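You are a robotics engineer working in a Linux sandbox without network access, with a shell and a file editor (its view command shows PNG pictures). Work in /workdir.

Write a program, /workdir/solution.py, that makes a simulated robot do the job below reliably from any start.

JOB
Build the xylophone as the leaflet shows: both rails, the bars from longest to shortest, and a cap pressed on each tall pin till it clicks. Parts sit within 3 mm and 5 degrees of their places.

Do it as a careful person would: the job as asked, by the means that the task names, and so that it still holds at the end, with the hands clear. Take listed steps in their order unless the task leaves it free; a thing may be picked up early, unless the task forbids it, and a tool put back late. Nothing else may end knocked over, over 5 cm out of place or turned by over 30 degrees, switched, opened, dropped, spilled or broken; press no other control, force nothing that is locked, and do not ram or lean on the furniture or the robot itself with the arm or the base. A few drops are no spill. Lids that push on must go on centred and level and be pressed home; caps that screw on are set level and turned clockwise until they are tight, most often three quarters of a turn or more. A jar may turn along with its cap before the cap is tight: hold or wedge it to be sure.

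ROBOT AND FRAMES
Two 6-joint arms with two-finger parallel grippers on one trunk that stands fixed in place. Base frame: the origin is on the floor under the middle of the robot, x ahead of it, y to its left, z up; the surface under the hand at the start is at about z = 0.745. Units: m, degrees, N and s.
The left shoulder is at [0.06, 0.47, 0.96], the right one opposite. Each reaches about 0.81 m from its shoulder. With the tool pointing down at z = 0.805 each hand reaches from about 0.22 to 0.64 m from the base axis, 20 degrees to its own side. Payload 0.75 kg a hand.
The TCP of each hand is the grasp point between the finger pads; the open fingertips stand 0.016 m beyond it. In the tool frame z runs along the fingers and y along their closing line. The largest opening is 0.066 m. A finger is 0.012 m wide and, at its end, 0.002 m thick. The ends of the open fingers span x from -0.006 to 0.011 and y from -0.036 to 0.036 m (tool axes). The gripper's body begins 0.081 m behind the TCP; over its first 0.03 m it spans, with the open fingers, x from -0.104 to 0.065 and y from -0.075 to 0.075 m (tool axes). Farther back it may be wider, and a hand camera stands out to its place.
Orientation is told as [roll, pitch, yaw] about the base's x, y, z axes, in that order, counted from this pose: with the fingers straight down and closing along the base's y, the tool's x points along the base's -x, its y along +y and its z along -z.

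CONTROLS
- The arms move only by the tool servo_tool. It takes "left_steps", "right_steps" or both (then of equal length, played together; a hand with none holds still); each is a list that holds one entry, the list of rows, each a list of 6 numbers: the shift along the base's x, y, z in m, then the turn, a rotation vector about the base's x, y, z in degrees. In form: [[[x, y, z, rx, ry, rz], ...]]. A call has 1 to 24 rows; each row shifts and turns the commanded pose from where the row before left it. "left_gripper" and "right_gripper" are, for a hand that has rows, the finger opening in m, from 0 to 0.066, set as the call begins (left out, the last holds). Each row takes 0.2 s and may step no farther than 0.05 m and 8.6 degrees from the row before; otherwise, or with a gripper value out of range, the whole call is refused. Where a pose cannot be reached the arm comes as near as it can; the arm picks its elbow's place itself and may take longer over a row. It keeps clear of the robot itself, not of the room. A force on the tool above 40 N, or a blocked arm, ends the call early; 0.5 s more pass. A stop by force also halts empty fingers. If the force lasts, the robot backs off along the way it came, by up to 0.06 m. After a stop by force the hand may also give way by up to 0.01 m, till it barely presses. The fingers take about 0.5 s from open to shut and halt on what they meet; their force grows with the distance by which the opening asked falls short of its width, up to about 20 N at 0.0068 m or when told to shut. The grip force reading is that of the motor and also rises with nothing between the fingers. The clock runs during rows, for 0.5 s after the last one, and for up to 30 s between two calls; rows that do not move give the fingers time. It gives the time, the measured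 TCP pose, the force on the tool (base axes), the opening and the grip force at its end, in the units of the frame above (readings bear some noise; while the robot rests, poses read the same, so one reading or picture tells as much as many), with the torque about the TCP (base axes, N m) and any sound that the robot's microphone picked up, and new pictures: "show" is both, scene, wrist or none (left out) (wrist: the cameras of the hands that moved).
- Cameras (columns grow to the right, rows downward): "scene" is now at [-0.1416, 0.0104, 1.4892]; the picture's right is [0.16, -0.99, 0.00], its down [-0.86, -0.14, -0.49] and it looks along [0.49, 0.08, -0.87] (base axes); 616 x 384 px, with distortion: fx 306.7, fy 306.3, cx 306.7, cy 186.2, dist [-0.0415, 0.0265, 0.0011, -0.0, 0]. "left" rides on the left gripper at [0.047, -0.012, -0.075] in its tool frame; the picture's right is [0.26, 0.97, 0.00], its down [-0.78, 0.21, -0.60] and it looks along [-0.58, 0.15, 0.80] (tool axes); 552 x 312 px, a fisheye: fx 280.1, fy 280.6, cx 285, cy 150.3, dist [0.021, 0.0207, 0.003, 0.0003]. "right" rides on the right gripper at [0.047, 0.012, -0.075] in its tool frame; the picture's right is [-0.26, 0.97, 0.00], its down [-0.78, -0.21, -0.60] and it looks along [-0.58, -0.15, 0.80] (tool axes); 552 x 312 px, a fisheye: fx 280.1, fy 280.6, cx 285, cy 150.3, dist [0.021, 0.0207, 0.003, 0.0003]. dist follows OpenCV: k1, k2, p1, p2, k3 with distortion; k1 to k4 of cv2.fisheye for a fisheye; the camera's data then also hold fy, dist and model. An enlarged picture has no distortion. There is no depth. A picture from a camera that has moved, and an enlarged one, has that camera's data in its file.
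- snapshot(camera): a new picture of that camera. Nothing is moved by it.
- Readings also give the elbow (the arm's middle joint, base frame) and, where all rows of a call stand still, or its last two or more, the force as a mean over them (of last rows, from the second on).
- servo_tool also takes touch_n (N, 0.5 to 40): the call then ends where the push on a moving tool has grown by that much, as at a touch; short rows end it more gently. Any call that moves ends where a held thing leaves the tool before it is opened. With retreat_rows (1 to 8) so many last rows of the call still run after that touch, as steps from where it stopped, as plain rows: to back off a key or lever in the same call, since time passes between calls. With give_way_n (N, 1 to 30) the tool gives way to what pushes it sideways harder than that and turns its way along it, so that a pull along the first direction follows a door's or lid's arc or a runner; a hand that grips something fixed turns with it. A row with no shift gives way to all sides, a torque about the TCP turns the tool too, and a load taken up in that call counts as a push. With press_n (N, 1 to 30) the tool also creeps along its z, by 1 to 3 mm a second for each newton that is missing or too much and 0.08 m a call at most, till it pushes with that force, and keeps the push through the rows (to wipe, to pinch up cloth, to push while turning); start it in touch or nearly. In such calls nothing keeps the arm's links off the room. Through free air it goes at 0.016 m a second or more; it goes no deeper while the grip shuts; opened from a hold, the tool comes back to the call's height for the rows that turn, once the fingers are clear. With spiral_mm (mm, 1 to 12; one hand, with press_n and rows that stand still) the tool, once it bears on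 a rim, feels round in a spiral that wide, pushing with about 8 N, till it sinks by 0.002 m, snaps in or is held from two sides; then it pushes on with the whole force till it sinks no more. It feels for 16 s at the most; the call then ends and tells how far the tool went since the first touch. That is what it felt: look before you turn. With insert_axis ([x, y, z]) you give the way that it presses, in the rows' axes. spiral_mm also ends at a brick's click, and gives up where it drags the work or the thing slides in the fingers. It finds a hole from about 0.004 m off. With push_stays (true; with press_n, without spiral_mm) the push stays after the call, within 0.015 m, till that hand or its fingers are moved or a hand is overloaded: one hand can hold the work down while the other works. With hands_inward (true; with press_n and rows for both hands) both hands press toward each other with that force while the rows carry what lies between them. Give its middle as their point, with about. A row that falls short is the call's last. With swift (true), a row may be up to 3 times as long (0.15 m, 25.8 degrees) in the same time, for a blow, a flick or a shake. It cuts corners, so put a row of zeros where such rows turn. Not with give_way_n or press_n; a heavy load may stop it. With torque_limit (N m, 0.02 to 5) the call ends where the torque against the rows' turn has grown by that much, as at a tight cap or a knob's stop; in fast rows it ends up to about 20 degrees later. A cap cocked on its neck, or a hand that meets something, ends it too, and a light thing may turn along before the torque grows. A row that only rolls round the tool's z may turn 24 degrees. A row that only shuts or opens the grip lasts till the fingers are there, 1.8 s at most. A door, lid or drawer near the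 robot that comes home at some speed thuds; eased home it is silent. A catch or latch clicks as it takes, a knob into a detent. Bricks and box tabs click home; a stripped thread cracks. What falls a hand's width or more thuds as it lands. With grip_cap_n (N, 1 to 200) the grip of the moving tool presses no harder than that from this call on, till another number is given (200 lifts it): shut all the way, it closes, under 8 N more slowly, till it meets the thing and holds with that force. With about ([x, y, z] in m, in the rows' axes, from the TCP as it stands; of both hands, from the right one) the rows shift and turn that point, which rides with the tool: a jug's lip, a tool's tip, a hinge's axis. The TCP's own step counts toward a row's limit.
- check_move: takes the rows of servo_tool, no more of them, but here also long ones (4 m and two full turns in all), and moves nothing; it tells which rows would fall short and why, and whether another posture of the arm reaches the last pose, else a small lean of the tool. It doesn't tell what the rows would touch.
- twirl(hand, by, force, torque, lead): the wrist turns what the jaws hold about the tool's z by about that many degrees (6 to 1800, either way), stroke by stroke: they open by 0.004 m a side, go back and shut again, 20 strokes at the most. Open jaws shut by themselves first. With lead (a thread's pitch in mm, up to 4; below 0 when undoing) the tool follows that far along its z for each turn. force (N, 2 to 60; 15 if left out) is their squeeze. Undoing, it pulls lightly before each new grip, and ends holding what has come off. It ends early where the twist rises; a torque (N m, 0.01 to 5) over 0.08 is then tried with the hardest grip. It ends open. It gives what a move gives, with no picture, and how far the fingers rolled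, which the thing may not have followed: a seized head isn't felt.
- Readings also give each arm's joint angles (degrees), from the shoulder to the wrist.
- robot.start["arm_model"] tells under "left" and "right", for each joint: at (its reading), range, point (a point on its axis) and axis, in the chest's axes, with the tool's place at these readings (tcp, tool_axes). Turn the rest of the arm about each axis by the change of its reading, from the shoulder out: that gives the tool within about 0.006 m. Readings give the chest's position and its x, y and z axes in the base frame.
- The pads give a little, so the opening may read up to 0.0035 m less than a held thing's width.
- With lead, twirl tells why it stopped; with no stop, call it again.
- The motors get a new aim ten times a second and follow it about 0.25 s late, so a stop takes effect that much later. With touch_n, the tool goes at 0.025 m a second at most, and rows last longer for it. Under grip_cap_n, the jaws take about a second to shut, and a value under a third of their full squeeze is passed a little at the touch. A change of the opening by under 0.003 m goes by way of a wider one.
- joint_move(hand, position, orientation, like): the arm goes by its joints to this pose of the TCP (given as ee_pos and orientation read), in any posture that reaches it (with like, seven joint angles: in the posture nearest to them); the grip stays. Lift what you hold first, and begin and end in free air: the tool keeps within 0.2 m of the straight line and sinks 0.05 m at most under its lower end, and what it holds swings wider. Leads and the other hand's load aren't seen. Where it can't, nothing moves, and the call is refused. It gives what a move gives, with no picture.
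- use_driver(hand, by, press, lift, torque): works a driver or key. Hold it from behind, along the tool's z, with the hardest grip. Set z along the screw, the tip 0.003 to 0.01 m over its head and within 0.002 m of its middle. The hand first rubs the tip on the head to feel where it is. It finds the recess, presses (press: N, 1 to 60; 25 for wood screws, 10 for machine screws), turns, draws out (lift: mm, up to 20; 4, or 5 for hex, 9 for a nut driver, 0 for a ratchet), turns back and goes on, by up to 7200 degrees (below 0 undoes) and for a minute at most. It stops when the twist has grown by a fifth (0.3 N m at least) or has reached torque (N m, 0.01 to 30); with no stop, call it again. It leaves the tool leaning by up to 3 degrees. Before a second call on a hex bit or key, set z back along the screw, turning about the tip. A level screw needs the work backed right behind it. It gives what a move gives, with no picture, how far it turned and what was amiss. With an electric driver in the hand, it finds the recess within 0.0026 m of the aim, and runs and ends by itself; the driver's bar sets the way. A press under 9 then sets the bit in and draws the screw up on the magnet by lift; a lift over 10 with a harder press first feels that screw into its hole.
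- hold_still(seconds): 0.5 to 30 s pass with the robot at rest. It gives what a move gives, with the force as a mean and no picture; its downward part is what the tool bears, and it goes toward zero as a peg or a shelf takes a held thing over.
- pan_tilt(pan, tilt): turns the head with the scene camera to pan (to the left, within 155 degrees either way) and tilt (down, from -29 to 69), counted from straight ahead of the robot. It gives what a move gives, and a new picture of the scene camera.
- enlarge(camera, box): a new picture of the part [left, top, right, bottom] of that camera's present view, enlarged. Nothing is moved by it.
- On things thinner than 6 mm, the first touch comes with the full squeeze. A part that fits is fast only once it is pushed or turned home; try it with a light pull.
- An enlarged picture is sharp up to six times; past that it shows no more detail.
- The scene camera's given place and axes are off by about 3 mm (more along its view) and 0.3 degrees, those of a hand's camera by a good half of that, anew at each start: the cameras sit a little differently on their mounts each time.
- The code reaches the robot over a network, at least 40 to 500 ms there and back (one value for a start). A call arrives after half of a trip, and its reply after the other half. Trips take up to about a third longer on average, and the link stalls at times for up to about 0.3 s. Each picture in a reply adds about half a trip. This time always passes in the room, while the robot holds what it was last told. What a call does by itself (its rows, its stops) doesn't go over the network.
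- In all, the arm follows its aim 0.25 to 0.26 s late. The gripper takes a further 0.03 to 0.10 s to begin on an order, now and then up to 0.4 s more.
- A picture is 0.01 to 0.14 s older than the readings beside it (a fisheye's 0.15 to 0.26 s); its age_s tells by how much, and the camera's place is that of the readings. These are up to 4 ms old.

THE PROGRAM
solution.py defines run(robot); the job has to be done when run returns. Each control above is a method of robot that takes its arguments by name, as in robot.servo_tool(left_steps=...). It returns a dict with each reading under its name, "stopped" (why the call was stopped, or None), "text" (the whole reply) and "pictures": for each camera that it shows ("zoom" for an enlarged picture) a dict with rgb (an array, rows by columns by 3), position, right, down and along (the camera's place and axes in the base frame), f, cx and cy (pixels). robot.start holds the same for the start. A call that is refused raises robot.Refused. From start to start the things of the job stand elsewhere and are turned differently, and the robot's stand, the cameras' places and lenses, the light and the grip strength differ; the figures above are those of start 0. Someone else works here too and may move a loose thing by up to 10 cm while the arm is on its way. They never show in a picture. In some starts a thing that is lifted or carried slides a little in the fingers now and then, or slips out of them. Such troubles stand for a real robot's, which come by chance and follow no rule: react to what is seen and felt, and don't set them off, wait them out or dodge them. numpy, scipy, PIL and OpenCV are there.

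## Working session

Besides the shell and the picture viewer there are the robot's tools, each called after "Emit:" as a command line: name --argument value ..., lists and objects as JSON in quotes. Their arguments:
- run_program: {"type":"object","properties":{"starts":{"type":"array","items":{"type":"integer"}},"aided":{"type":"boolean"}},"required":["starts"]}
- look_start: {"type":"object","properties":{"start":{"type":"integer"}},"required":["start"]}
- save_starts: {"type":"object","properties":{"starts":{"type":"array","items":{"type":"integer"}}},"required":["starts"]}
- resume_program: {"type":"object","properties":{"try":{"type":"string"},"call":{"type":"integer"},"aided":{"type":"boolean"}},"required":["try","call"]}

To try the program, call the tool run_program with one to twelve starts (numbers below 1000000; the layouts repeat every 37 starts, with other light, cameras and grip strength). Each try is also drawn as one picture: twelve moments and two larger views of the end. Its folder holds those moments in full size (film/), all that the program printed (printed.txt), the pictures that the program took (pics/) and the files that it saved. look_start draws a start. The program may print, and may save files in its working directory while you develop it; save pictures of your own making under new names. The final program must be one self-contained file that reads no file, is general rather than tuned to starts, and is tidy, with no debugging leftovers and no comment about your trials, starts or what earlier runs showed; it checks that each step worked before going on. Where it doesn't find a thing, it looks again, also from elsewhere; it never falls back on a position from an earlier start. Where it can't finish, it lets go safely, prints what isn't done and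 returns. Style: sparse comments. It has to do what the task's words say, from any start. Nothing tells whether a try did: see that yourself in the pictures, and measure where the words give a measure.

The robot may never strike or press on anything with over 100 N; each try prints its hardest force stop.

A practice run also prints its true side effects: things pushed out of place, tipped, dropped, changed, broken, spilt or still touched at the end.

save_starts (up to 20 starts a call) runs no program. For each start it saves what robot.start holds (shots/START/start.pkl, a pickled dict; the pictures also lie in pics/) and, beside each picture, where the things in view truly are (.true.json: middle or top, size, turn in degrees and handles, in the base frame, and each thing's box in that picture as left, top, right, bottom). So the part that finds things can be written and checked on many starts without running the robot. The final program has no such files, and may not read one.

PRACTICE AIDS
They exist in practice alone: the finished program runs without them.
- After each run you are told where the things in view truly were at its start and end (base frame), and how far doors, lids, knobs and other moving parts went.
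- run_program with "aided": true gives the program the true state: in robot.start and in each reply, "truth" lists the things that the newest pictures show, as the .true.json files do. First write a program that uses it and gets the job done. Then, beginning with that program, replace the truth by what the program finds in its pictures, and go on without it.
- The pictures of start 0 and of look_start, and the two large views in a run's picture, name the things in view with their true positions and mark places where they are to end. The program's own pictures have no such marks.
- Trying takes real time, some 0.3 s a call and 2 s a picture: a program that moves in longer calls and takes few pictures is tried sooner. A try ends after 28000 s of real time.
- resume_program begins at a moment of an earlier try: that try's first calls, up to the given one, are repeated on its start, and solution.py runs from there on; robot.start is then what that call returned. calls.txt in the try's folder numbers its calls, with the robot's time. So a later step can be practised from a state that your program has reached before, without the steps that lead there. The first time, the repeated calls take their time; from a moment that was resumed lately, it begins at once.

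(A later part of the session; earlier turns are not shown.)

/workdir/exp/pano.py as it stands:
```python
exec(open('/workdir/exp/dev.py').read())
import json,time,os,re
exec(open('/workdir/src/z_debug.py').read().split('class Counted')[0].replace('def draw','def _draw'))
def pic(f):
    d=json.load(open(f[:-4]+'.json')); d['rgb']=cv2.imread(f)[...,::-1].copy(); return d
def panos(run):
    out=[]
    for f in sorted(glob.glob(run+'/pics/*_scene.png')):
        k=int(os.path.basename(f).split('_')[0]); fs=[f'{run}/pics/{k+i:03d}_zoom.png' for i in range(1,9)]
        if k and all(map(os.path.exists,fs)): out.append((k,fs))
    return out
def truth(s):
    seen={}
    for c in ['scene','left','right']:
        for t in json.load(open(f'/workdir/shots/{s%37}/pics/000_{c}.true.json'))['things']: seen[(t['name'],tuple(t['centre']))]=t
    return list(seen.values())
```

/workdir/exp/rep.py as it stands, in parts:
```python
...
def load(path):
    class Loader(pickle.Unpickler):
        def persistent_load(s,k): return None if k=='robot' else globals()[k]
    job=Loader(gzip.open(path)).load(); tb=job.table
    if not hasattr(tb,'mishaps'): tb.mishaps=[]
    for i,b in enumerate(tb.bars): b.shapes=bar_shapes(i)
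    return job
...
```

```bash
cd /workdir; sed -n 1,330p src/h_job.py
```

```text
# ---------------------------------------------------------------- looking with a hand's camera

def spans(mm, degrees):
    return np.r_[np.broadcast_to(mm, 3) * MM, np.broadcast_to(degrees, 3) * DEG]


def held_cover(arm):
    return [apply(inv(arm.eye) @ arm.held, V) for _, V in arm.part.shapes] if arm.part else []


def orient(table, arm, view, coarse=False):
    """Corrects the arm's readings by how the known things lie in its picture."""
    F = pose(view.on_plane([view.w / 2, view.h * 0.4], MAT))
    shapes, C, cover = moved(inv(F), table.scenery(arm.part)), inv(view.T) @ F, held_cover(arm)
    if coarse:
        C = aim(view, C, shapes, 12 * DEG, np.array([0, -2.5, 2.5, -5, 5]) * DEG, cover)
    fit = fit_pose(view, C, shapes, spans(10, 3.5), (14, 10, 7, 5, 3, 2), cover)
    e = offset(view.T @ fit.C, F) * U  #DBG
    ok = fit.good(0.5, 60) and arm.learn(view, fit, F, spans([1.2, 1.2, 0.3], [0.1, 0.1, 0.4]))
    say("orient", fit.share, fit.count, e, ok, *([arm.error[:6] / DEG, arm.error[6:] / MM] if coarse else []))  #DBG
    if coarse or not ok: draw(view, "orient", (view.T @ fit.C, shapes, cover))  #DBG
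    return ok


def plain(part, fit):
    """Whether the fit shows the marks that make it that part."""
    if part.kind == "rail":
        return (fit.kinds.get("green", 0) > 0.45 and fit.good(0.45)) or fit.good(0.7)
    return fit.good(0.55, 12) and (fit.kinds.get("hole", 1) > 0.25 or fit.kinds["red"] > 0.88)


def see_held(arm, view):
    """Finds how the part sits in the fingers, also if it has slid."""
    part = arm.part
    about = apply(inv(arm.held), PAD)
    sigma = spans([2, 2, 0.4], 0.5) if part.kind == "cap" else spans([3, 1, 3], [2, 5, 2])
    fit = locate(view, gripped(arm), part.shapes, about, sigma, 3 * MM)
    if part.kind == "cap":
        say("held", fit.share, fit.count, fit.rms, fit.kinds, offset(gripped(arm) @ pose(about), fit.T @ pose(about)) * U, "gap", arm.gap / MM)  #DBG
        if not fit.good(0.5, 12):
            fit = max(fit, locate(view, gripped(arm), part.shapes, about, 2 * sigma, 6 * MM), key=Fit.worth)
        arm.held = inv(arm.tool()) @ fit.T if fit.good(0.4, 12) else arm.held
        return
    if not plain(part, fit):
        slid = [arm.tool() @ turned(shifted(arm.held, shift), EY * tip * DEG, PAD)
                for shift in np.array([[0, 0, 0], [7, 0, 0], [-7, 0, 0], [0, 0, 5]]) * MM for tip in (0, -10, 10, -22, 22)]
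        fit = max([fit] + [locate(view, T, part.shapes, about, 2 * sigma, 5 * MM) for T in slid], key=Fit.worth)
        say("  searched for the held part")  #DBG
    say("held", fit.share, fit.count, fit.rms, fit.kinds, offset(gripped(arm) @ pose(about), fit.T @ pose(about)) * U, "gap", arm.gap / MM)  #DBG
    if not plain(part, fit):
        draw(view, "held?", (fit.T, part.shapes))  #DBG
        raise Trouble(f"{part.name} is not seen in the fingers")
    arm.held = inv(arm.tool()) @ fit.T


def see_base(table, arm, view, B, slack, cover=()):
    """The base's pose near the hand, given that it is within about slack (mm) of B."""
    about = apply(inv(B), apply(arm.tool(), PAD)) * [1, 1, 0] + EZ * 0.04
    shapes, cover = table.assembly(), cover or held_cover(arm)
    fit = locate(view, B, shapes, about, spans([slack, slack, 2.5], [0.25, 0.25, 0.3 * slack]), 1.5 * slack * MM, cover)
    if slack > 4 or not fit.good(0.66):
        others = [locate(view, shifted(B, d), shapes, about, spans([6, 6, 3], [0.25, 0.25, 2]), 7 * MM, cover) for d in ring(0, 0, 0, 0.009, 6)]
        best = max(others, key=Fit.worth)
        say("  base others", fit.worth(), best.worth())  #DBG
        fit = best if best.worth() > fit.worth() + 0.05 else fit
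    say("base", fit.share, fit.count, fit.rms, fit.kinds, offset(B @ pose(about), fit.T @ pose(about)) * U)  #DBG
    draw(view, "base", (fit.T, shapes, cover), *([(gripped(arm), arm.part.shapes)] if arm.part else []))  #DBG
    if not fit.good(0.45, 25):
        raise Trouble("the base is not where it was")
    return fit.T


def dark_lump(view, middle):
    """The pixel in the middle of the cap-sized dark patch that lies nearest to that point."""
    uv, k = view.project(middle), 4
    radius = CAP_R * view.f / np.linalg.norm(middle - view.T[:3, 3]) / k
    lum = cv2.resize(tints(view.img)[2], None, fx=1 / k, fy=1 / k, interpolation=cv2.INTER_AREA)
    free = cv2.resize((view.hidden == 0).astype(np.float32), lum.shape[::-1], interpolation=cv2.INTER_AREA)
    r = np.linalg.norm(np.indices((2 * int(2 * radius) + 1,) * 2) - int(2 * radius), axis=0) / radius
    means = []
    for zone in (r < 0.95, (r > 1.15) & (r < 1.5)):
        kernel = (zone / zone.sum()).astype(np.float32)
        share = cv2.filter2D(free, -1, kernel)
        means.append(np.where(share > 0.5, cv2.filter2D(lum * free, -1, kernel) / (share + 1e-6), np.nan))
    far = np.linalg.norm(np.moveaxis(np.indices(lum.shape), 0, -1)[..., ::-1] - uv / k, axis=2) / radius
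    score = np.nan_to_num(means[1] - means[0]) * ramp(far, 7, 1)
    return (np.array(np.unravel_index(score.argmax(), score.shape))[::-1] + 0.5) * k - 0.5


def see_cap(view, cap, T, levels):
    """Fits a cap near T, upright, on its side or upside down, on one of the levels."""
    half = EZ * CAP_H / 2
    middle, fits = view.on_plane(dark_lump(view, apply(T, half)), apply(T, half)[2]), []
    for centre in np.vstack([middle, apply(T, half), middle + ring(0, 0, 0, 4.5 * MM, 6)]):
        for tilt, yaw in [(0, 0), (180, 0)] + [(90, yaw) for yaw in range(0, 360, 30)]:
            R = rot(EZ * yaw * DEG) @ rot(EY * tilt * DEG)
            fit = locate(view, pose(centre - R @ half, R), cap.shapes, half, spans(8, [12 if tilt == 90 else 0.1, 0.1, 0.1]), 2.5 * MM)
            if tilt != 90:
                face = [view.project(apply(fit.T, half) + half + ring(0, 0, 0, r * MM))[None] for r in (1, 4.5)]
                hole, rim = (np.median(tints(view.sample(view.img, uv))[2]) for uv in face)
                fit.doubt = float((rim - hole > 0.45) != (tilt == 180))
            fits.append(fit)
            if tilt != 90 and fit.worth() > 0.85:
                break
        fit = max(fits, key=Fit.worth)
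        if fit.worth() > 0.7:
            break
    seen = apply(fit.T, half)
    level = min(levels, key=lambda z: abs(z + CAP_R - seen[2]))
    if abs(level + CAP_R - seen[2]) < 5.5 * MM:
        fit.T = shifted(fit.T, view.on_plane(view.project(seen), level + CAP_H / 2) - seen)
    say("  cap", np.sort([f.worth() * 100 for f in fits])[::-1][:4], "tilt", np.arccos(fit.T[2, 2].clip(-1, 1)) / DEG, "level", level / MM, (seen[2] - level - CAP_H / 2) / MM)  #DBG
    fit.T = pose(fit.T[:3, 3], swing(T[:3, 2], fit.T[:3, 2]) @ T[:3, :3])
    return fit


def see_loose(table, arm, part, T):
    """The pose of a loose part that should lie at T under the hand."""
    view = arm.picture("wide")
    orient(table, arm, view)
    middle = EZ * min(part.size[2], RAIL_H) / 2
    for other in table.loose():
        about = np.clip(apply(inv(other.T), apply(arm.tool(), PAD)), other.body.min(0), other.body.max(0))
        if other is not part and other.kind != "cap" and np.linalg.norm((apply(other.T, about) - apply(arm.tool(), PAD))[:2]) < 0.06:
            fit = locate(view, other.T, other.shapes, about, spans([4, 4, 1], [2, 0.5, 1.5]), 7 * MM)
            say("  near", other.name, fit.share, fit.count, offset(other.T, fit.T) * U)  #DBG
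            other.T = fit.T if fit.good(0.7, 40) else other.T
    if part.kind == "cap":
        view = arm.picture("close")
        keep("cap", view, T, arm)  #DBG
        fit = see_cap(view, part, T, LEVELS)
    else:
        for bar in table.bars:
            if bar is not part and bar.T is not None:
                view.paint(view.backdrop, apply(inv(view.T) @ bar.T, bar.body))
        fit = locate(view, T, part.shapes, middle, spans([6, 5, 4], [4, 2, 4]), 5 * MM)
        if not (fit.good(0.8) and plain(part, fit)) or part.tilt() > 5 * DEG:
            starts = [nudge(T @ pose(middle), [shift, 0, 0, roll * DEG, 0, 0]) @ pose(-middle)
                      for shift in (0, -0.008, 0.008) for roll in (0, -20, 20, -40, 40)]
            fits = [locate(view, start, part.shapes, middle, spans([8, 8, 4], [12, 4, 6]), 8 * MM) for start in starts]
            fit = max([fit] + fits, key=Fit.worth)
    say("sight", part.name, fit.share, fit.count, fit.rms, fit.kinds, offset(T, fit.T) * U)  #DBG
    draw(view, "sight " + part.name, (fit.T, part.shapes))  #DBG
    if not plain(part, fit):
        if part.kind == "cap":
            table.ghosts.append(part.middle())
        part.T = None
        raise Trouble(f"{part.name} is not where it was")
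    return fit.T


# ---------------------------------------------------------------- setting a part on its pins

class Seating:
    """Threads a held part onto its pins, the first of its holes before the second."""

    def __init__(self, table, move):
        self.table, self.arm, self.part, self.seat = table, move.arm, move.part, move.seat
        self.base = table.base.T
        if self.part.kind == "rail":
            self.holes = np.outer([1, -1], EX) * HOLE_U * np.sign(apply(inv(self.arm.held), PAD)[0])
            self.rises = np.array([1, 1]) * (DOWEL_TOP - BASE_H)
        elif self.part.kind == "bar":
            self.holes = np.outer([-1, 1], EX) * BAR_HOLE[table.bars.index(self.part)] * np.sign(self.seat[0, 0])
            self.rises = np.array([PIN_TOP["walnut"], PIN_TOP["maple"]]) - PAD_TOP
        else:
            self.holes, self.rises = np.zeros((1, 3)), np.array([PIN_TOP["walnut"] - PAD_TOP - BAR_H])

    def place(self):
        return self.base @ self.seat

    def stance(self, first, second=None):
        """The tool's pose with the holes at these heights over their seats."""
        tip = 0 if second is None else (first - second) / (self.holes[1, 0] - self.holes[0, 0])
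        return self.place() @ turned(pose(EZ * first), EY * tip, self.holes[0] + EZ * first) @ inv(self.arm.held)

    def misses(self):
        """Where each hole is from its seat."""
        return apply(inv(self.place()) @ gripped(self.arm), self.holes) - self.holes

    def look(self, slack):
        view = self.arm.picture("wide")
        if self.part.kind != "cap":
            see_held(self.arm, view)
        self.base = see_base(self.table, self.arm, view, self.base, slack)
        say("  misses", self.misses().ravel() / MM)  #DBG

    def hover(self, height, within):
        arm = self.arm
        e = arm.settle(self.stance(height), apply(arm.held, self.holes[:1]), within, tries=3)
        say("  hover", e / MM, self.misses().ravel() / MM)  #DBG

    def threaded(self):
        """Which holes are over their pins."""
        misses = self.misses()
        return (misses[:, 2] < self.rises - 3 * MM) & (np.linalg.norm(misses[:, :2], axis=1) < 5 * MM)

    def thread(self):
        """Lowers the first hole over its pin; where it hangs on the tip, stirs it there, then lets the robot feel for the hole."""
        arm, top = self.arm, self.rises[0]
        arm.line(self.stance(top - 7 * MM), step=2 * MM, loaded=True)
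        say("  thread", self.misses().ravel() / MM)  #DBG
        if self.threaded()[0]:
            return None if self.part.kind == "cap" else self.look(2)
        T = self.stance(top - MM)
        stir = np.vstack([np.zeros((2, 3)), ring(0, 0, 0, 1.1 * MM, 6), ring(0, 0, 0, 2 * MM, 9), np.zeros((2, 3))])
        arm.drive([arm.joints(shifted(T, d)) for d in stir], loaded=True, load=arm.bearing(3.5))
        say("  stir", self.misses().ravel() / MM, arm.force)  #DBG
        *aside, height = self.misses()[0]
        if height > top - 3 * MM and np.hypot(*aside) < 4 * MM:
            arm.feel(3.5 if self.part.kind == "cap" else 5)
            say("  felt", self.misses().ravel() / MM, arm.force)  #DBG
        self.look(5)

    def sway(self, reach):
        """Swings the second hole to and fro about the first while tipping it down."""
        arm, high = self.arm, self.misses()[:, 2]
        pivot, length = apply(self.place(), self.holes[0]), 2 * abs(self.holes[0, 0])
        swings = np.interp(np.arange(14), [0, 3, 9, 12], [0, 1, -1, 0]) if reach else np.zeros(5)
        ends = np.array([3 * MM, self.rises[1] - (11 if reach else 7) * MM])
        heights = np.linspace(high - 2 * MM, np.minimum(ends, high), len(swings))
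        path = [turned(self.stance(*h), EZ * t * reach / length, pivot) for t, h in zip(swings, heights)]
        arm.drive([arm.joints(P) for P in path], loaded=True)
        say("  sway", reach / MM, self.misses().ravel() / MM)  #DBG

    def back_off(self):
        for loaded in (True, False, False, False):
            if loaded or self.misses()[:, 2].min() < self.rises[0] + 2 * MM:
                self.arm.line(self.stance(self.rises[0] + 8 * MM), step=4 * MM, loaded=loaded)
        self.arm.drive([self.arm.q])

    def lower(self):
        """With the first hole threaded, gets the second onto its pin and the part down."""
        reaches, pushes = [2.5 * MM, 4 * MM, 5.5 * MM], 0
        while self.threaded()[0] and self.misses()[:, 2].max() > 3 * MM and pushes < 2:
            if self.threaded()[1]:
                self.arm.line(self.stance(-pushes * 2 * MM), step=2.5 * MM, loaded=True)
                pushes += 1
            elif self.misses()[1, 2] > self.rises[1] + 1.5 * MM and len(reaches) == 3:
                self.sway(0)
                reaches.append(reaches[-1])
            elif reaches:
                self.sway(reaches.pop(0))
            else:
                break
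            self.look(2)
        return np.all(self.misses()[:, 2] < self.rises - 5 * MM)

    def two_holes(self):
        for _ in range(4):
            self.hover(self.rises[0] + 6 * MM, 1.5 * MM)
            self.look(2)
            self.hover(self.rises[0] + 4 * MM, 0.9 * MM)
            self.thread()
            if self.lower():
                return
            self.back_off()
        for bar in self.table.loose():
            bar.T = None if bar.kind == "bar" and bar is not self.part else bar.T
        raise Trouble(f"{self.part.name} does not go onto its pins")

    def check(self):
        """Looks at the part after it has been let go; it counts as fitted if it lies in its seat."""
        arm, part = self.arm, self.part
        view = arm.picture("close" if part.kind == "cap" else "wide")
        if part.kind != "cap":
            self.base = see_base(self.table, arm, view, self.base, 2, [apply(inv(view.T) @ self.place(), part.shapes[0][1])])
        sigma = spans([3, 3, 0.3], 0.1) if part.kind == "cap" else spans(3, 3)
        starts = [self.stance(*heights) @ arm.held for heights in ([0], self.rises[:1] * 0.7, [0, self.rises[-1]], [self.rises[0], 0])[:2 * len(self.holes)]]
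        fits = [locate(view, T, part.shapes, self.holes[0], sigma, 4 * MM) for T in starts]
        fit = max(fits, key=Fit.worth)
        off = np.abs(apply(inv(self.place()) @ fit.T, self.holes) - self.holes)
        say("check", fit.share, fit.count, fit.kinds, off.ravel() / MM)  #DBG
        draw(view, "check", (fit.T, part.shapes))  #DBG
        if not (plain(part, fit) or fit.good(0.4, 16 if part.kind == "cap" else 100)):
            part.T = None
            raise Trouble(f"{part.name} is not seen in its seat")
        part.T = fit.T
        if off.max() < 5 * MM:
            near = inv(self.base) @ fit.T
            part.on = flat([*near[:2, 3], self.seat[2, 3]], heading(near[:3, 0])) if part.kind == "bar" else self.seat

    def beside(self):
        """The tool's pose from which its camera sees the pin past the cap."""
        T = self.stance(self.rises[0] + 5 * MM)
        return shifted(T, 0.014 * unit(T[:3, 0] * [1, 1, 0]))

    def see_pin(self):
        arm, view = self.arm, self.arm.picture("close")
        see_held(arm, view)
        R = (inv(self.base) @ gripped(arm))[:3, :3]
        self.seat = pose(self.seat[:3, 3], swing(R[:, 2], EZ) @ R)
        fit = locate(view, self.place(), [("brass", pin_tip())], 0.005 * EZ, spans([2, 2, 0.1], 0.1), 2 * MM, held_cover(arm))
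        say("  pin", fit.share, fit.count, fit.rms, offset(self.place(), fit.T) * U)  #DBG
        draw(view, "pin", (fit.T, [("brass", pin_tip())]), (gripped(arm), self.part.shapes))  #DBG
        keep("pin", view, self.place(), arm)  #DBG
        if fit.good(0.5, 8):
            self.base = shifted(self.base, fit.T[:3, 3] - self.place()[:3, 3])

    def press(self):
        """Pushes harder and harder till the cap clicks."""
        arm = self.arm
        for force in (10, 14, 18, 22, 26, 30):
            if not arm.clicked:
                arm.drive([arm.joints(self.stance(0))] * 2, loaded=True, load=arm.bearing(force))
                say("  press", force, self.misses().ravel() / MM, arm.force)  #DBG
        arm.drive([arm.q] * 2, loaded=True)

    def one_hole(self):
        arm, rise = self.arm, self.rises[0]
        for _ in range(4):
            self.see_pin()
            self.hover(rise + 4 * MM, 0.9 * MM)
            self.hover(rise + 3 * MM, 0.7 * MM)
            arm.clicked = False
            self.thread()
            on_pin = self.threaded()[0]
            if on_pin or arm.clicked:
                self.press()
            if arm.clicked:
                return
            draw(arm.picture("close"), "no click", (gripped(arm), self.part.shapes))  #DBG
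            self.back_off()
            if on_pin:
                break
            arm.line(self.beside())
            self.look(2)
        raise Trouble("a cap does not click home")
```

```bash
cd /workdir; sed -n 330,620p src/h_job.py; cat src/z_debug.py
```

```text
        raise Trouble("a cap does not click home")


# ---------------------------------------------------------------- the job

class Job:
    def __init__(self, robot):
        self.robot, self.table = robot, Table()
        self.arms = [Arm(robot, "left"), Arm(robot, "right")]
        self.out, self.calibrated = list(self.arms), []
        self.cleared, self.last, self.pulls = set(), None, 0

    def drive_to(self, arm, T, gap=None):
        for attempt in range(5):
            way = route(arm, T, self.table.ground(arm.part))
            if way is not None and arm.drive(way, gap=gap):
                say("travel", arm.name, len(way), offset(arm.tool(), T) * U)  #DBG
                return
            say("  no route" if way is None else "  cut short")  #DBG
            above = pose([0.42, 0.2 * arm.side, 0.92], lean_rotation(-40 * DEG * arm.side, 15 * DEG))
            way = way is None and attempt % 2 and route(arm, above, self.table.ground(arm.part))
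            if way:
                arm.drive(way)
            else:
                inward = unit((arm.shoulder - arm.tool()[:3, 3]) * [1, 1, 0]) * (arm.q[2] < 60 * DEG)
                arm.line(shifted(arm.tool(), 0.02 * (EZ + inward)), step=0.007)
        raise Trouble(f"the {arm.name} arm does not get there")

    def park(self, but=None):
        for arm in [arm for arm in self.out if arm is not but]:
            self.drive_to(arm, pose([0.22, 0.52 * arm.side, 1.1], DOWN))
            self.out.remove(arm)

    def travel(self, arm, T, gap=None):
        self.park(but=arm)
        self.out = [arm]
        self.drive_to(arm, T, gap)

    def survey(self):
        self.park()
        table, view = self.table, panorama(self.robot, 50)
        table.gain = view.balance(table.gain)
        if table.mat is None:
            table.first_look(view)
        view.T = shifted(view.told, table.head_error)
        table.look(view)
        say("survey", len(table.loose()), "loose;", len(table.caps), "caps", [p.name for p in table.rails + table.bars if p.T is None])  #DBG
        draw(view, "survey", (pose(), table.scenery()))  #DBG

    def look_around(self):
        """Searches the table with the hands' cameras, which see behind things, till the next part is found."""
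        table = self.table
        for x, y, azimuth in ((0.5, 0.1, -20), (0.5, 0.33, 0), (0.36, 0.12, -20), (0.36, 0.4, 30)):
            for arm in self.arms:
                self.calibrate(arm)
                self.travel(arm, pose([x, y * arm.side, 0.91], lean_rotation(azimuth * DEG * arm.side, 25 * DEG)), 0.06)
                view = arm.picture("wide")
                orient(table, arm, view)
                table.look(view, whole=False)
                say("look around", len(table.loose()), "loose;", len(table.caps), "caps")  #DBG
                draw(view, "around", (pose(), table.scenery()))  #DBG
                if table.wanted():
                    return

    def calibrate(self, arm):
        """Learns the arm's errors from looks at the kit in several postures."""
        if arm in self.calibrated:
            return
        seen = 0
        for x, y, z, azimuth, lean in ((0.45, 0.08, 0.9, 0, 30), (0.47, 0.14, 0.88, -100, 25), (0.43, 0.1, 0.88, 70, 20),
                                       (0.45, 0.12, 0.93, -40, 25), (0.45, 0.2, 0.93, 30, 25)):
            self.travel(arm, pose([x, y * arm.side, z], lean_rotation(azimuth * DEG * arm.side, lean * DEG)), 0.05)
            view = arm.picture("wide")
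            if not seen:
                f = arm.find_fingers(arm.picture("middle"))
                say("fingers", f.share, f.count, arm.eye[:3, 3] / MM)  #DBG
                view.T = arm.tool() @ arm.eye
            seen += orient(self.table, arm, view, coarse=True)
            if seen == 3:
                self.calibrated.append(arm)
                return
        raise Trouble(f"the {arm.name} hand's camera does not find the kit")

    def close_in(self, arm, T):
        """Lowers the open fingers to the pose T."""
        arm.line(shifted(T, approach(T) * 0.012), step=0.008)
        arm.settle(shifted(T, approach(T) * 0.010), within=MM, tries=2)
        arm.line(T, step=0.005)
        miss = arm.settle(T, within=0.9 * MM, tries=3)
        say("  at grip", miss / MM, offset(T, arm.tool()) * U)  #DBG
        if miss > 4.5 * MM or arm.tool()[2, 3] > T[2, 3] + 3.5 * MM:
            raise Trouble("the fingers are stopped on their way down")

    def pick(self, move):
        """Takes the part up; False if it lies otherwise than planned."""
        arm, part, grip = move.arm, move.part, move.grip
        cap, aim_at = part.kind == "cap", move.start @ grip["open"]
        self.travel(arm, shifted(aim_at, approach(aim_at) * HOVER), move.gap)
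        room = self.table.ground(part).room(apply(aim_at, finger_points(move.gap)), 0.002)
        part.T = T = see_loose(self.table, arm, part, move.start)
        if cap and move.skewed:
            T = pose(part.middle() - EZ * CAP_H / 2, move.start[:3, :3])
        change = offset(move.start, T)
        if np.linalg.norm(change[:3]) > (0.006 if move.cost < 4 else 0.003) or np.linalg.norm(change[3:]) > 7 * DEG:
            return False
        if self.table.ground(part).room(apply(T @ grip["open"], finger_points(move.gap)), 0.002) < min(room, 0) - 5 * MM:
            return False
        self.close_in(arm, T @ grip["open"])
        for _ in range(2):
            arm.grip(0)
            say("  gripped", arm.gap / MM, offset(T @ grip["open"], arm.tool()) * U)  #DBG
            if -3.6 * MM < arm.gap - grip["width"] < (4 if move.skewed else 1.5) * MM:
                break
        else:
            arm.grip(move.gap)
            raise Trouble(f"the fingers missed {part.name}")
        held = inv(arm.tool()) @ T @ grip["open"] @ inv(grip["shut"])
        arm.part, arm.width, arm.held = part, arm.gap, shifted(held, EY * (inv(grip["shut"]) - held)[1, 3] * cap)
        arm.line(shifted(arm.tool(), approach(arm.tool()) * 0.02), step=0.007)
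        if not (cap and move.skewed):
            view = arm.picture("close" if cap else "wide")
            see_held(arm, view)
            draw(view, "held", (gripped(arm), part.shapes))  #DBG
        return True

    def release(self, arm, extra):
        gap, arm.part = arm.width + extra, None
        arm.grip(gap)
        arm.line(shifted(arm.tool(), approach(arm.tool()) * HOVER), step=0.007)

    def put_down(self, move, look=True):
        arm, part = move.arm, move.part
        self.travel(arm, shifted(move.end, EZ * 0.016) @ inv(arm.held))
        if look:
            view = arm.picture("wide")
            if part.kind != "cap":
                see_held(arm, view)
            orient(self.table, arm, view)
        arm.line(shifted(move.end, EZ * 0.004) @ inv(arm.held), step=0.005)
        arm.line(move.end @ inv(arm.held), step=0.002, loaded=True)
        say("  put down", offset(move.end, gripped(arm)) * U)  #DBG
        self.release(arm, 0.012)
        part.T = move.settled

    def mount(self, move):
        table, arm, part = self.table, move.arm, move.part
        checkpoint(self, move)  #DBG
        seating = Seating(table, move)
        if part.kind == "cap":
            self.travel(arm, shifted(seating.beside(), EZ * 0.006))
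            seating.look(4)
            seating.one_hole()
        else:
            self.travel(arm, seating.stance(seating.rises[0] + 0.016))
            seating.look(4)
            seating.two_holes()
        self.release(arm, 0.007)
        seating.check()
        shift = np.linalg.norm(apply(seating.base, table.base.body) - apply(table.base.T, table.base.body), axis=1).max()
        say("  base shift", shift / MM)  #DBG
        table.move_base(seating.base if shift > 0.004 else table.base.T)

    def draw_base_in(self):
        """Pulls one end of the base a little nearer by a dowel, so that the far rail's seat comes into reach."""
        table, pull, options = self.table, -0.032 * EX, []
        for end in (-1, 1):
            knob = new_cap(table.base.T @ pose(dowel("walnut", end)))
            for arm, (ways, cost, starts, gaps) in Planner(table, self.arms, knob).here.items():
                far = np.linalg.norm(apply(table.base.T, dowel("maple", end)) - arm.shoulder)
                options.append((far + 0.005 * cost[0], arm, starts[0] @ ways[0]["open"], gaps[0]))
        if not options or self.pulls == 2:
            raise Trouble("the base is out of reach")
        self.pulls += 1
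        _, arm, T, gap = min(options, key=lambda option: option[0])
        self.calibrate(arm)
        self.travel(arm, shifted(T, EZ * HOVER), gap)
        T = see_base(table, arm, arm.picture("wide"), table.base.T, 4) @ inv(table.base.T) @ T
        self.close_in(arm, T)
        arm.grip(0)
        goal = shifted(T, pull)
        for _ in range(4):
            if apply(arm.tool(), PAD)[0] > apply(goal, PAD)[0] + 0.003:
                arm.line(goal, step=0.004)
                say("  pulled", offset(T, arm.tool()) * U, arm.gap / MM)  #DBG
        arm.drive([arm.q])
        arm.width = arm.gap
        self.release(arm, 0.012)
        self.survey()

    def let_go(self, arm):
        """Lifts the hand clear, and lays down what it holds."""
        if arm.part is None and arm.gap < 0.01:
            arm.grip(0.014)
        if arm.tool()[2, 3] < MAT + 0.08:
            arm.line(shifted(arm.tool(), approach(arm.tool()) * 0.03), step=0.007)
        if arm.part:
            part = arm.part
            part.T = gripped(arm)
            move = arm.refusals < 2 and Planner(self.table, [arm], part).to_ground(arm)
            arm.refusals += 1
            if move:
                self.put_down(move, look=False)
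            else:
                drop = self.table.ground(part).room(apply(part.T, part.body), 0)
                arm.line(shifted(arm.tool(), -EZ * drop), step=0.005, loaded=True)
                self.release(arm, 0.012)
            part.T = None
        arm.refusals = 0

    def next_move(self):
        table, arms, due = self.table, self.arms, self.table.wanted()
        if not due or due[0].kind == "cap":
            side = self.out[0].side if self.out else 1
            due.sort(key=lambda cap: (cap is not self.last, -side * cap.T[1, 3]))
            return next(filter(None, (plan(table, arms, cap, table.seats_for(cap)) for cap in due)), None)
        for part in table.loose():
            if part is not due[0] and part.T.tobytes() not in self.cleared:
                move = in_the_way(table, arms, part) and plan(table, arms, part, table.seats_for(part), park=True)
                if move:
                    return move
                self.cleared.add(part.T.tobytes())
        if due[0] is table.rails[0] and not seat_in_reach(table, arms, due[0]):
            self.draw_base_in()
            return self.next_move()
        return plan(table, arms, due[0], table.seats_for(due[0]))

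    def step(self, fresh):
        """One carry. If there is none to make though the table has just been looked at, the hands' cameras search."""
        table, move = self.table, self.next_move()
        if move is None and fresh:
            for part in table.wanted():
                part.T = None
            self.look_around()
            move = self.next_move()
        if move is None:
            table.ghosts = [] if fresh else table.ghosts
            raise Trouble("the next part is not found or not in reach")
        say("MOVE", move.part.name, describe(move))  #DBG
        self.calibrate(move.arm)
        self.last = move.part
        try:
            if self.pick(move):
                self.put_down(move) if move.seat is None else self.mount(move)
        except Trouble:
            table.mishaps.append(move.arm.tool())
            raise

    def retire(self):
        for arm in self.out:
            self.let_go(arm)
        self.park()

    def build(self):
        """Works till the kit is built, or till many steps in a row have brought it no further."""
        stale, idle = self.table.mat is None, 0
        while self.table.undone() and idle < 16:
            left = self.table.undone()
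            try:
                if stale:
                    self.retire()
                    self.survey()
                checkpoint(self)  #DBG
                self.step(stale)
                stale = False
            except Exception as trouble:
                say("TROUBLE", trouble if isinstance(trouble, Trouble) else traceback.format_exc())  #DBG
                print(f"Looking again: {trouble}")
                stale, idle = True, idle + 1
            idle = idle + 1 if self.table.undone() == left else 0
        for _ in range(4):
            try:
                self.retire()
                break
            except Exception as trouble:
                print(f"While drawing back: {trouble}")
        say("FAILED" if self.table.undone() else "DONE")  #DBG
        print("Not fitted: " + ", ".join(self.table.undone()) if self.table.undone() else "The xylophone is built.")


def run(robot):
    Job(robot).build()


import pickle, time, os, traceback, copy
U = np.r_[[1000] * 3, [1 / DEG] * 3]
LOGF = None; NPIC = [0]; CALLS = [0, 0.0]; RESUME = None; STOP = None; DRAW = True
def fmt(x):
    if isinstance(x, np.ndarray): return '[' + ' '.join('%.1f' % v for v in x.ravel()) + ']'
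    if isinstance(x, dict): return ' '.join('%s:%.2f' % (str(k)[:3], v) for k, v in sorted(x.items()))
    return '%.2f' % x if isinstance(x, float) else str(x)
def say(*a):
    if LOGF: LOGF.write(' '.join(map(fmt, a)) + '\n'); LOGF.flush()
def draw(view, tag, *items):
    if not DRAW or not LOGF: return
    im = view.rgb.copy(); view = copy.copy(view); view.backdrop = view.backdrop * 0
    for it, col in zip(items, [(255, 0, 255), (0, 255, 255), (255, 255, 0)]):
        C = inv(view.T) @ it[0]
        for kind, X, n, w in outline(view, C, it[1], it[2] if len(it) > 2 else (), step=4):
            u = np.round(view.pixels(apply(C, X))).astype(int); im[u[:, 1], u[:, 0]] = col
    NPIC[0] += 1; cv2.putText(im, '%d %s' % (NPIC[0], tag), (3, im.shape[0] - 6), 0, 0.6, (255, 255, 0), 2)
    cv2.imwrite('d%03d.jpg' % NPIC[0], im[..., ::-1], [1, 90]); say('  pic', NPIC[0], tag)
def keep(tag, view, *more):
    more = [dict(eye=m.eye, gap=m.gap, tool=m.tool(), held=m.held) if isinstance(m, Arm) else m for m in more]
    if LOGF: pickle.dump(dict(rgb=view.rgb, f=view.f, c=view.c, T=view.T, hidden=np.packbits(view.hidden > 0), more=more), open('%s%03d.pkl' % (tag, NPIC[0] + 1), 'wb'))
def trace(tag, arm, lag, loaded):
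    if LOGF: open('lead.txt', 'a').write(' '.join([tag, arm.name, str(CALLS[0]), str(int(loaded))] + ['%.2f' % v for v in np.r_[lag / DEG, arm.q / DEG, arm.force]]) + '\n')
def describe(m):
    G = m.grip['shut']; sk = rotvec(m.grip['open'][:3, :3] @ G[:3, :3].T) / DEG; lean = np.degrees(np.arctan2(G[0, 2], -G[2, 2])); u = apply(G, PAD)
    return '%s from %.3f,%.3f,%.3f t%.0f %s u%.0f z%.0f l%.0f c%.0f gap%.0f call%d t%.0f' % (m.arm.name, *m.start[:3, 3], m.part.tilt() / DEG, 'to seat' if m.seat is not None else 'to %.2f,%.2f,%.0f' % (*m.end[:2, 3], heading(m.end[:, 0]) / DEG), u[0] * 1000, u[2] * 1000, lean, m.cost, m.gap * 1000, *CALLS) + (' skew%.0f,%.0f' % (sk[2], sk[0]) if abs(sk).max() > 1 else '')
class Counted:
    def __init__(s, robot): s.r = robot; s.start = robot.start; s.Refused = robot.Refused
    def __getattr__(s, name):
        f = getattr(s.r, name)
        def call(*a, **k):
            CALLS[0] += 1; reply = f(*a, **k); CALLS[1] = reply.get('clock', CALLS[1]); return reply
        return call
class Saver(pickle.Pickler):
    def persistent_id(s, o):
        if isinstance(o, Counted): return 'robot'
        if isinstance(o, type) and o.__name__ in ('Job', 'Arm', 'Table', 'Part', 'Move'): return o.__name__
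def checkpoint(job, move=None):
    import gzip
    if globals().pop('SKIP', False): return
    job.pending = move
    if LOGF:
        with gzip.open('state%04d.gz' % CALLS[0], 'wb', 1) as f: Saver(f).dump(job)
    job.pending = None
    if move is None and STOP and STOP(job): job.park(); raise SystemExit('stop')
def load(path, robot):
    import gzip
    class Loader(pickle.Unpickler):
        def persistent_load(s, k): return robot if k == 'robot' else globals()[k]
    return Loader(gzip.open(path)).load()
def dropper(chance, seed=0):
    real, done, rng = Job.drive_to, set(), []
    def drive_to(self, arm, T, gap=None):
        if not rng: rng.append(np.random.default_rng(seed + int(abs(self.robot.start['left_ee_pos'][0] * 1e4 + int(np.asarray(self.robot.start['pictures']['scene']['rgb']).sum())))))
        part = arm.part
        if part and not arm.refusals:
            key = part.name + str(len(self.table.free_pins()))
            if key not in done and (done.add(key) or rng[0].random() < chance[part.kind]):
                way = route(arm, T, self.table.ground(part)); k = rng[0].integers(1, len(way) + 1)
                arm.drive(way[:k]); say('DROP', part.name, k, len(way), gripped(arm)[:3, 3] * 1000); arm.part = part.T = None
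                arm.drive([arm.q] * 3, gap=min(arm.width + 0.012, 0.06)); raise Trouble('test drop')
        return real(self, arm, T, gap)
    Job.drive_to = drive_to
real_run = run
def run(robot):
    global LOGF
    LOGF = open('log.txt', 'w'); robot = Counted(robot); t0 = time.time()
    try:
        if RESUME:
            CALLS[0] = int(RESUME[-7:-3]); job = load(RESUME, robot)
            if getattr(job, 'pending', None):
                first, move = job.step, job.pending
                def once(fresh): del job.step; job.mount(move)
                job.step = once; job.pending = None
                globals()['SKIP'] = True
            job.build()
        else: real_run(robot)
    except SystemExit as e: say('EXIT', e); print('exit', e)
    except Exception: say(traceback.format_exc()); print(traceback.format_exc()[-600:])
    say('END calls', CALLS[0], 'clock', CALLS[1], 'real', time.time() - t0, 'cpu', time.process_time()); LOGF.close()
```

```bash
cd /workdir; cat exp/capt.py; cat exp/rep.py; cat > /tmp/v.py <<'E'
import pickle, numpy as np, cv2
D=pickle.load(open('/tmp/capt0.pkl','rb'))+pickle.load(open('/tmp/capt1.pkl','rb'))
print(len(D), len({(d[0],d[1]) for d in D}))
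sel=[d for d in D if d[4]>0.5]
print(len(sel))
import collections
S=np.array([[d[3],d[4]] for d in D])
H,xe,ye=np.histogram2d(S[:,0],S[:,1],bins=[[.3,.35,.4,.45,.5,.6,.7,.8,1,1.2,3],[0,.3,.4,.5,.55,.6,.65,.7,.75,.8,.9,1.01]])
print('      ',ye[:-1]); 
for x,h in zip(xe,H): print(x,h.astype(int))
E
python3 /tmp/v.py
```

```text
exec(open('/workdir/exp/rep.py').read())
runs=sorted(glob.glob('runs/02[3-8]_*')+glob.glob('runs/031_*'))
k,n=int(sys.argv[1]),int(sys.argv[2]); out=[]; seen=set()
jobs=[]
for r in runs:
    try: cs=calls(r)[1]
    except Exception as e: continue
    s=int(r.split('start')[1])
    for j,c in enumerate(cs):
        if (j==0 and s not in seen) or (j and r>'runs/031' and j%3==1 and j<22): jobs.append((r,c))
    if cs: seen.add(s)
for r,c in jobs[k::n]:
    try: tb,v=survey(r,c); CAND.clear(); tb.look(v)
    except Trouble as e: print(r,c,e); continue
    for xy,sc,w,level in CAND:
        u=v.project(np.r_[xy,MAT+0.002]).astype(int); out.append((r,c,xy,sc,w,level,np.pad(v.rgb,((24,24),(24,24),(0,0)))[u[1]:u[1]+48,u[0]:u[0]+48].copy()))
    print(r,c,len(tb.caps),len(CAND),[p.name for p in tb.rails+tb.bars if p.T is None],flush=True)
pickle.dump(out,open('/tmp/capt%d.pkl'%k,'wb'))
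exec(open('/workdir/exp/pano.py').read())
import gzip
def load(path):
    class Loader(pickle.Unpickler):
        def persistent_load(s,k): return None if k=='robot' else globals()[k]
    job=Loader(gzip.open(path)).load(); tb=job.table
    if not hasattr(tb,'mishaps'): tb.mishaps=[]
    for i,b in enumerate(tb.bars): b.shapes=bar_shapes(i)
    return job
def calls(run):
    L=[l.split() for l in open(run+'/calls.txt') if l[0].isdigit()]
    z=sorted(glob.glob(run+'/pics/*_zoom.png'),key=lambda f:int(os.path.basename(f).split('_')[0]))
    e=[int(l[0]) for l in L if l[3]=='enlarge']; assert len(e)==len(z),(len(e),len(z))
    return dict(zip(e,z)),[int(l[0]) for l in L if l[3]=='pan_tilt']
def states(run): return {int(s[-7:-3]):s for s in sorted(glob.glob(run+'/state*.gz'))}
def survey(run,call):
    P,_=calls(run); S=states(run); before=[c for c in S if c<call]
    v=stitch([pic(P[call+i]) for i in range(1,9)])
    if before: tb=load(S[max(before)]).table; v.balance(tb.gain)
    else: tb=Table(); v.balance(); tb.first_look(v)
    v.T=shifted(v.told,tb.head_error); return tb,v
def sighting(run,call):
    P,_=calls(run); job=load(states(run)[call]); log=open(run+'/log.txt').read()
    m=re.search(r'MOVE (.*?) (left|right) from ([-\d.]+),([-\d.]+),([-\d.]+).* gap(\d+) call%d '%call,log)
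    arm=job.arms[m[2]=='right']; at=np.array([float(m[k]) for k in (3,4,5)])
    part=min([p for p in job.table.loose() if p.name==m[1]],key=lambda p:np.linalg.norm(p.T[:3,3]-at))
    a0=Arm(type('R',(),dict(start=pickle.load(open('/workdir/shots/%d/start.pkl'%(int(run.split('start')[1])%37),'rb'))))(),arm.name)
    seq=[P[c] for c in sorted(P) if c>call][:2]
    arm.q=inverse(shifted(View(pic(seq[0])).told@inv(a0.eye),-arm.shoulder)); arm.gap=int(m[6])*MM; arm.swung=False
    arm.robot=type('R',(),dict(enlarge=lambda s,**k:{'pictures':{'zoom':pic(seq.pop(0))}}))()
    return job,arm,part
show=draw
1760 44
422
       [0.   0.3  0.4  0.5  0.55 0.6  0.65 0.7  0.75 0.8  0.9 ]
0.3 [0 0 0 0 0 0 0 0 0 0 0]
0.35 [8 0 0 0 0 0 0 0 0 0 0]
0.4 [116  10   2   0   0   0   0   0   0   0   2]
0.45 [357  17   1   0   0   0   0   0   0   0  13]
0.5 [494  63   7   1   0   1   0   0   0   0  28]
0.6 [130  42   4   1   0   0   0   0   0   0  20]
0.7 [37 19  1  0  0  1  0  0  0  0 21]
0.8 [ 6 15  0  1  1  6  1  0  3  3 18]
1.0 [ 0  0  7  1  0  1  5  2  2  1 52]
1.2 [ 0  0  2  3  6 20 47 23 29 34 75]
```

```bash
cd /workdir; cat > /tmp/v.py <<'E'
import pickle, numpy as np, cv2
D=pickle.load(open('/tmp/capt0.pkl','rb'))+pickle.load(open('/tmp/capt1.pkl','rb'))
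sel=sorted([d for d in D if 0.5<d[4]<0.92],key=lambda d:d[4])
print(len(sel))
tiles=[]
for d in sel:
    im=cv2.resize(d[6],(72,72),interpolation=cv2.INTER_CUBIC); im=np.pad(im,((0,12),(0,2),(0,0)))
    cv2.putText(im,'%.2f %.1f %s'%(d[4],d[3],d[0].split('start')[1]),(0,82),0,0.33,(255,255,0),1); tiles.append(im)
n=20
while len(tiles)%n: tiles.append(tiles[0]*0)
M=np.vstack([np.hstack(tiles[i:i+n]) for i in range(0,len(tiles),n)])
cv2.imwrite('/tmp/m.png',M[...,::-1])
E
python3 /tmp/v.py
```

```text
201
```

View /tmp/m.png

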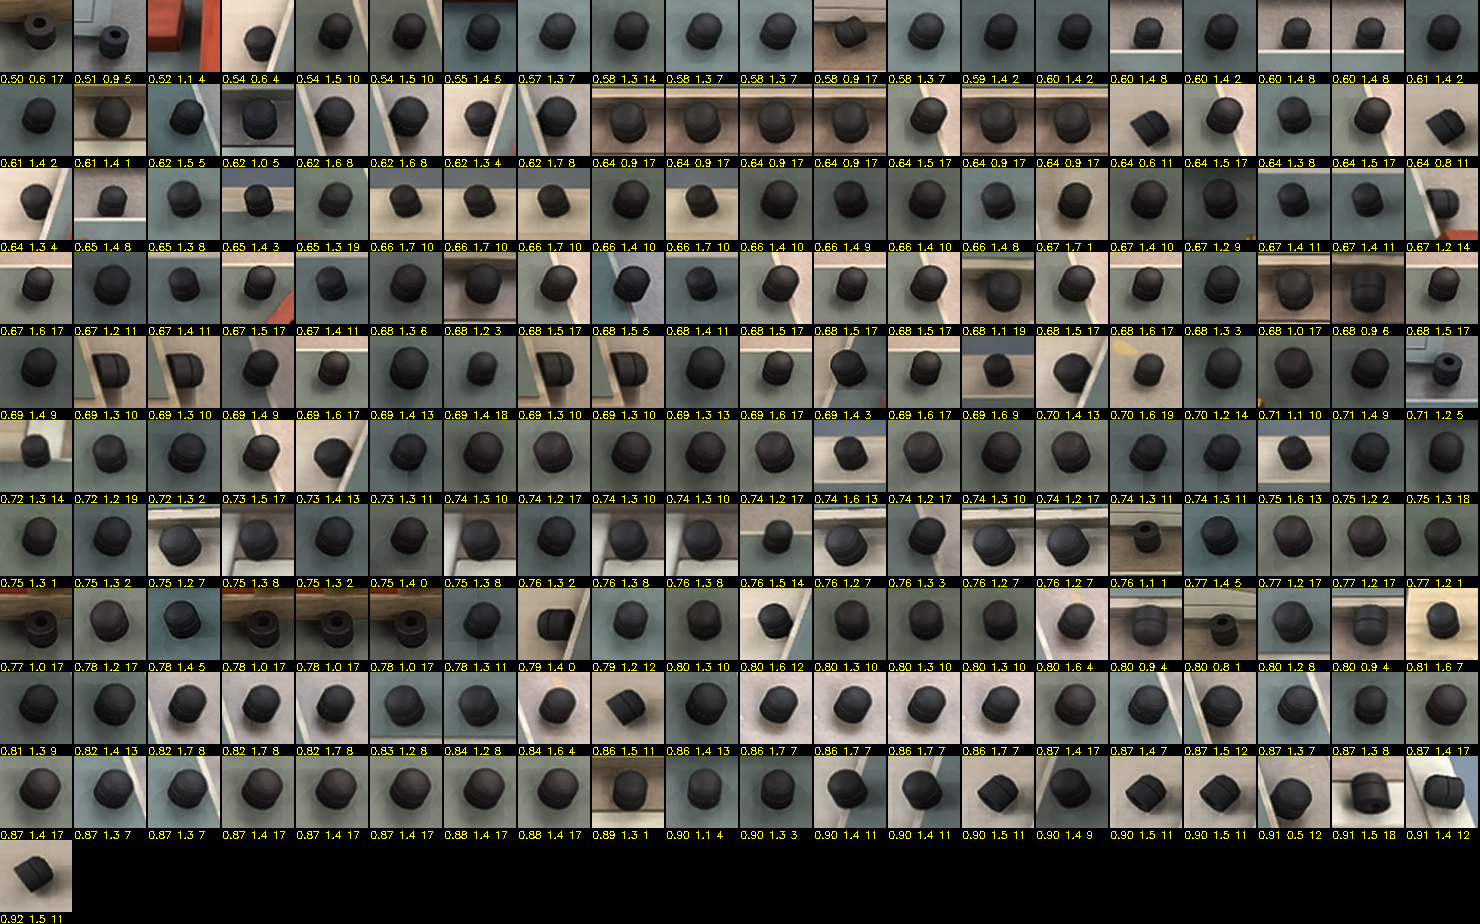

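```bash
cd /workdir; cat > /tmp/v.py <<'E'
import pickle, numpy as np, cv2
D=pickle.load(open('/tmp/capt0.pkl','rb'))+pickle.load(open('/tmp/capt1.pkl','rb'))
sel=sorted([d for d in D if d[4]>0.92 and d[3]<0.8],key=lambda d:d[3])+sorted([d for d in D if d[4]<=0.5 and (d[3]>0.8 or d[4]>0.38)],key=lambda d:-d[4])
print(len(sel))
tiles=[]
for d in sel:
    im=cv2.resize(d[6],(72,72),interpolation=cv2.INTER_CUBIC); im=np.pad(im,((0,12),(0,2),(0,0)))
    cv2.putText(im,'%.2f %.1f %s'%(d[4],d[3],d[0].split('start')[1]),(0,82),0,0.33,(255,255,0),1); tiles.append(im)
n=20
while len(tiles)%n: tiles.append(tiles[0]*0)
M=np.vstack([np.hstack(tiles[i:i+n]) for i in range(0,len(tiles),n)])
cv2.imwrite('/tmp/m.png',M[...,::-1])
E
python3 /tmp/v.py
```

```text
142
```

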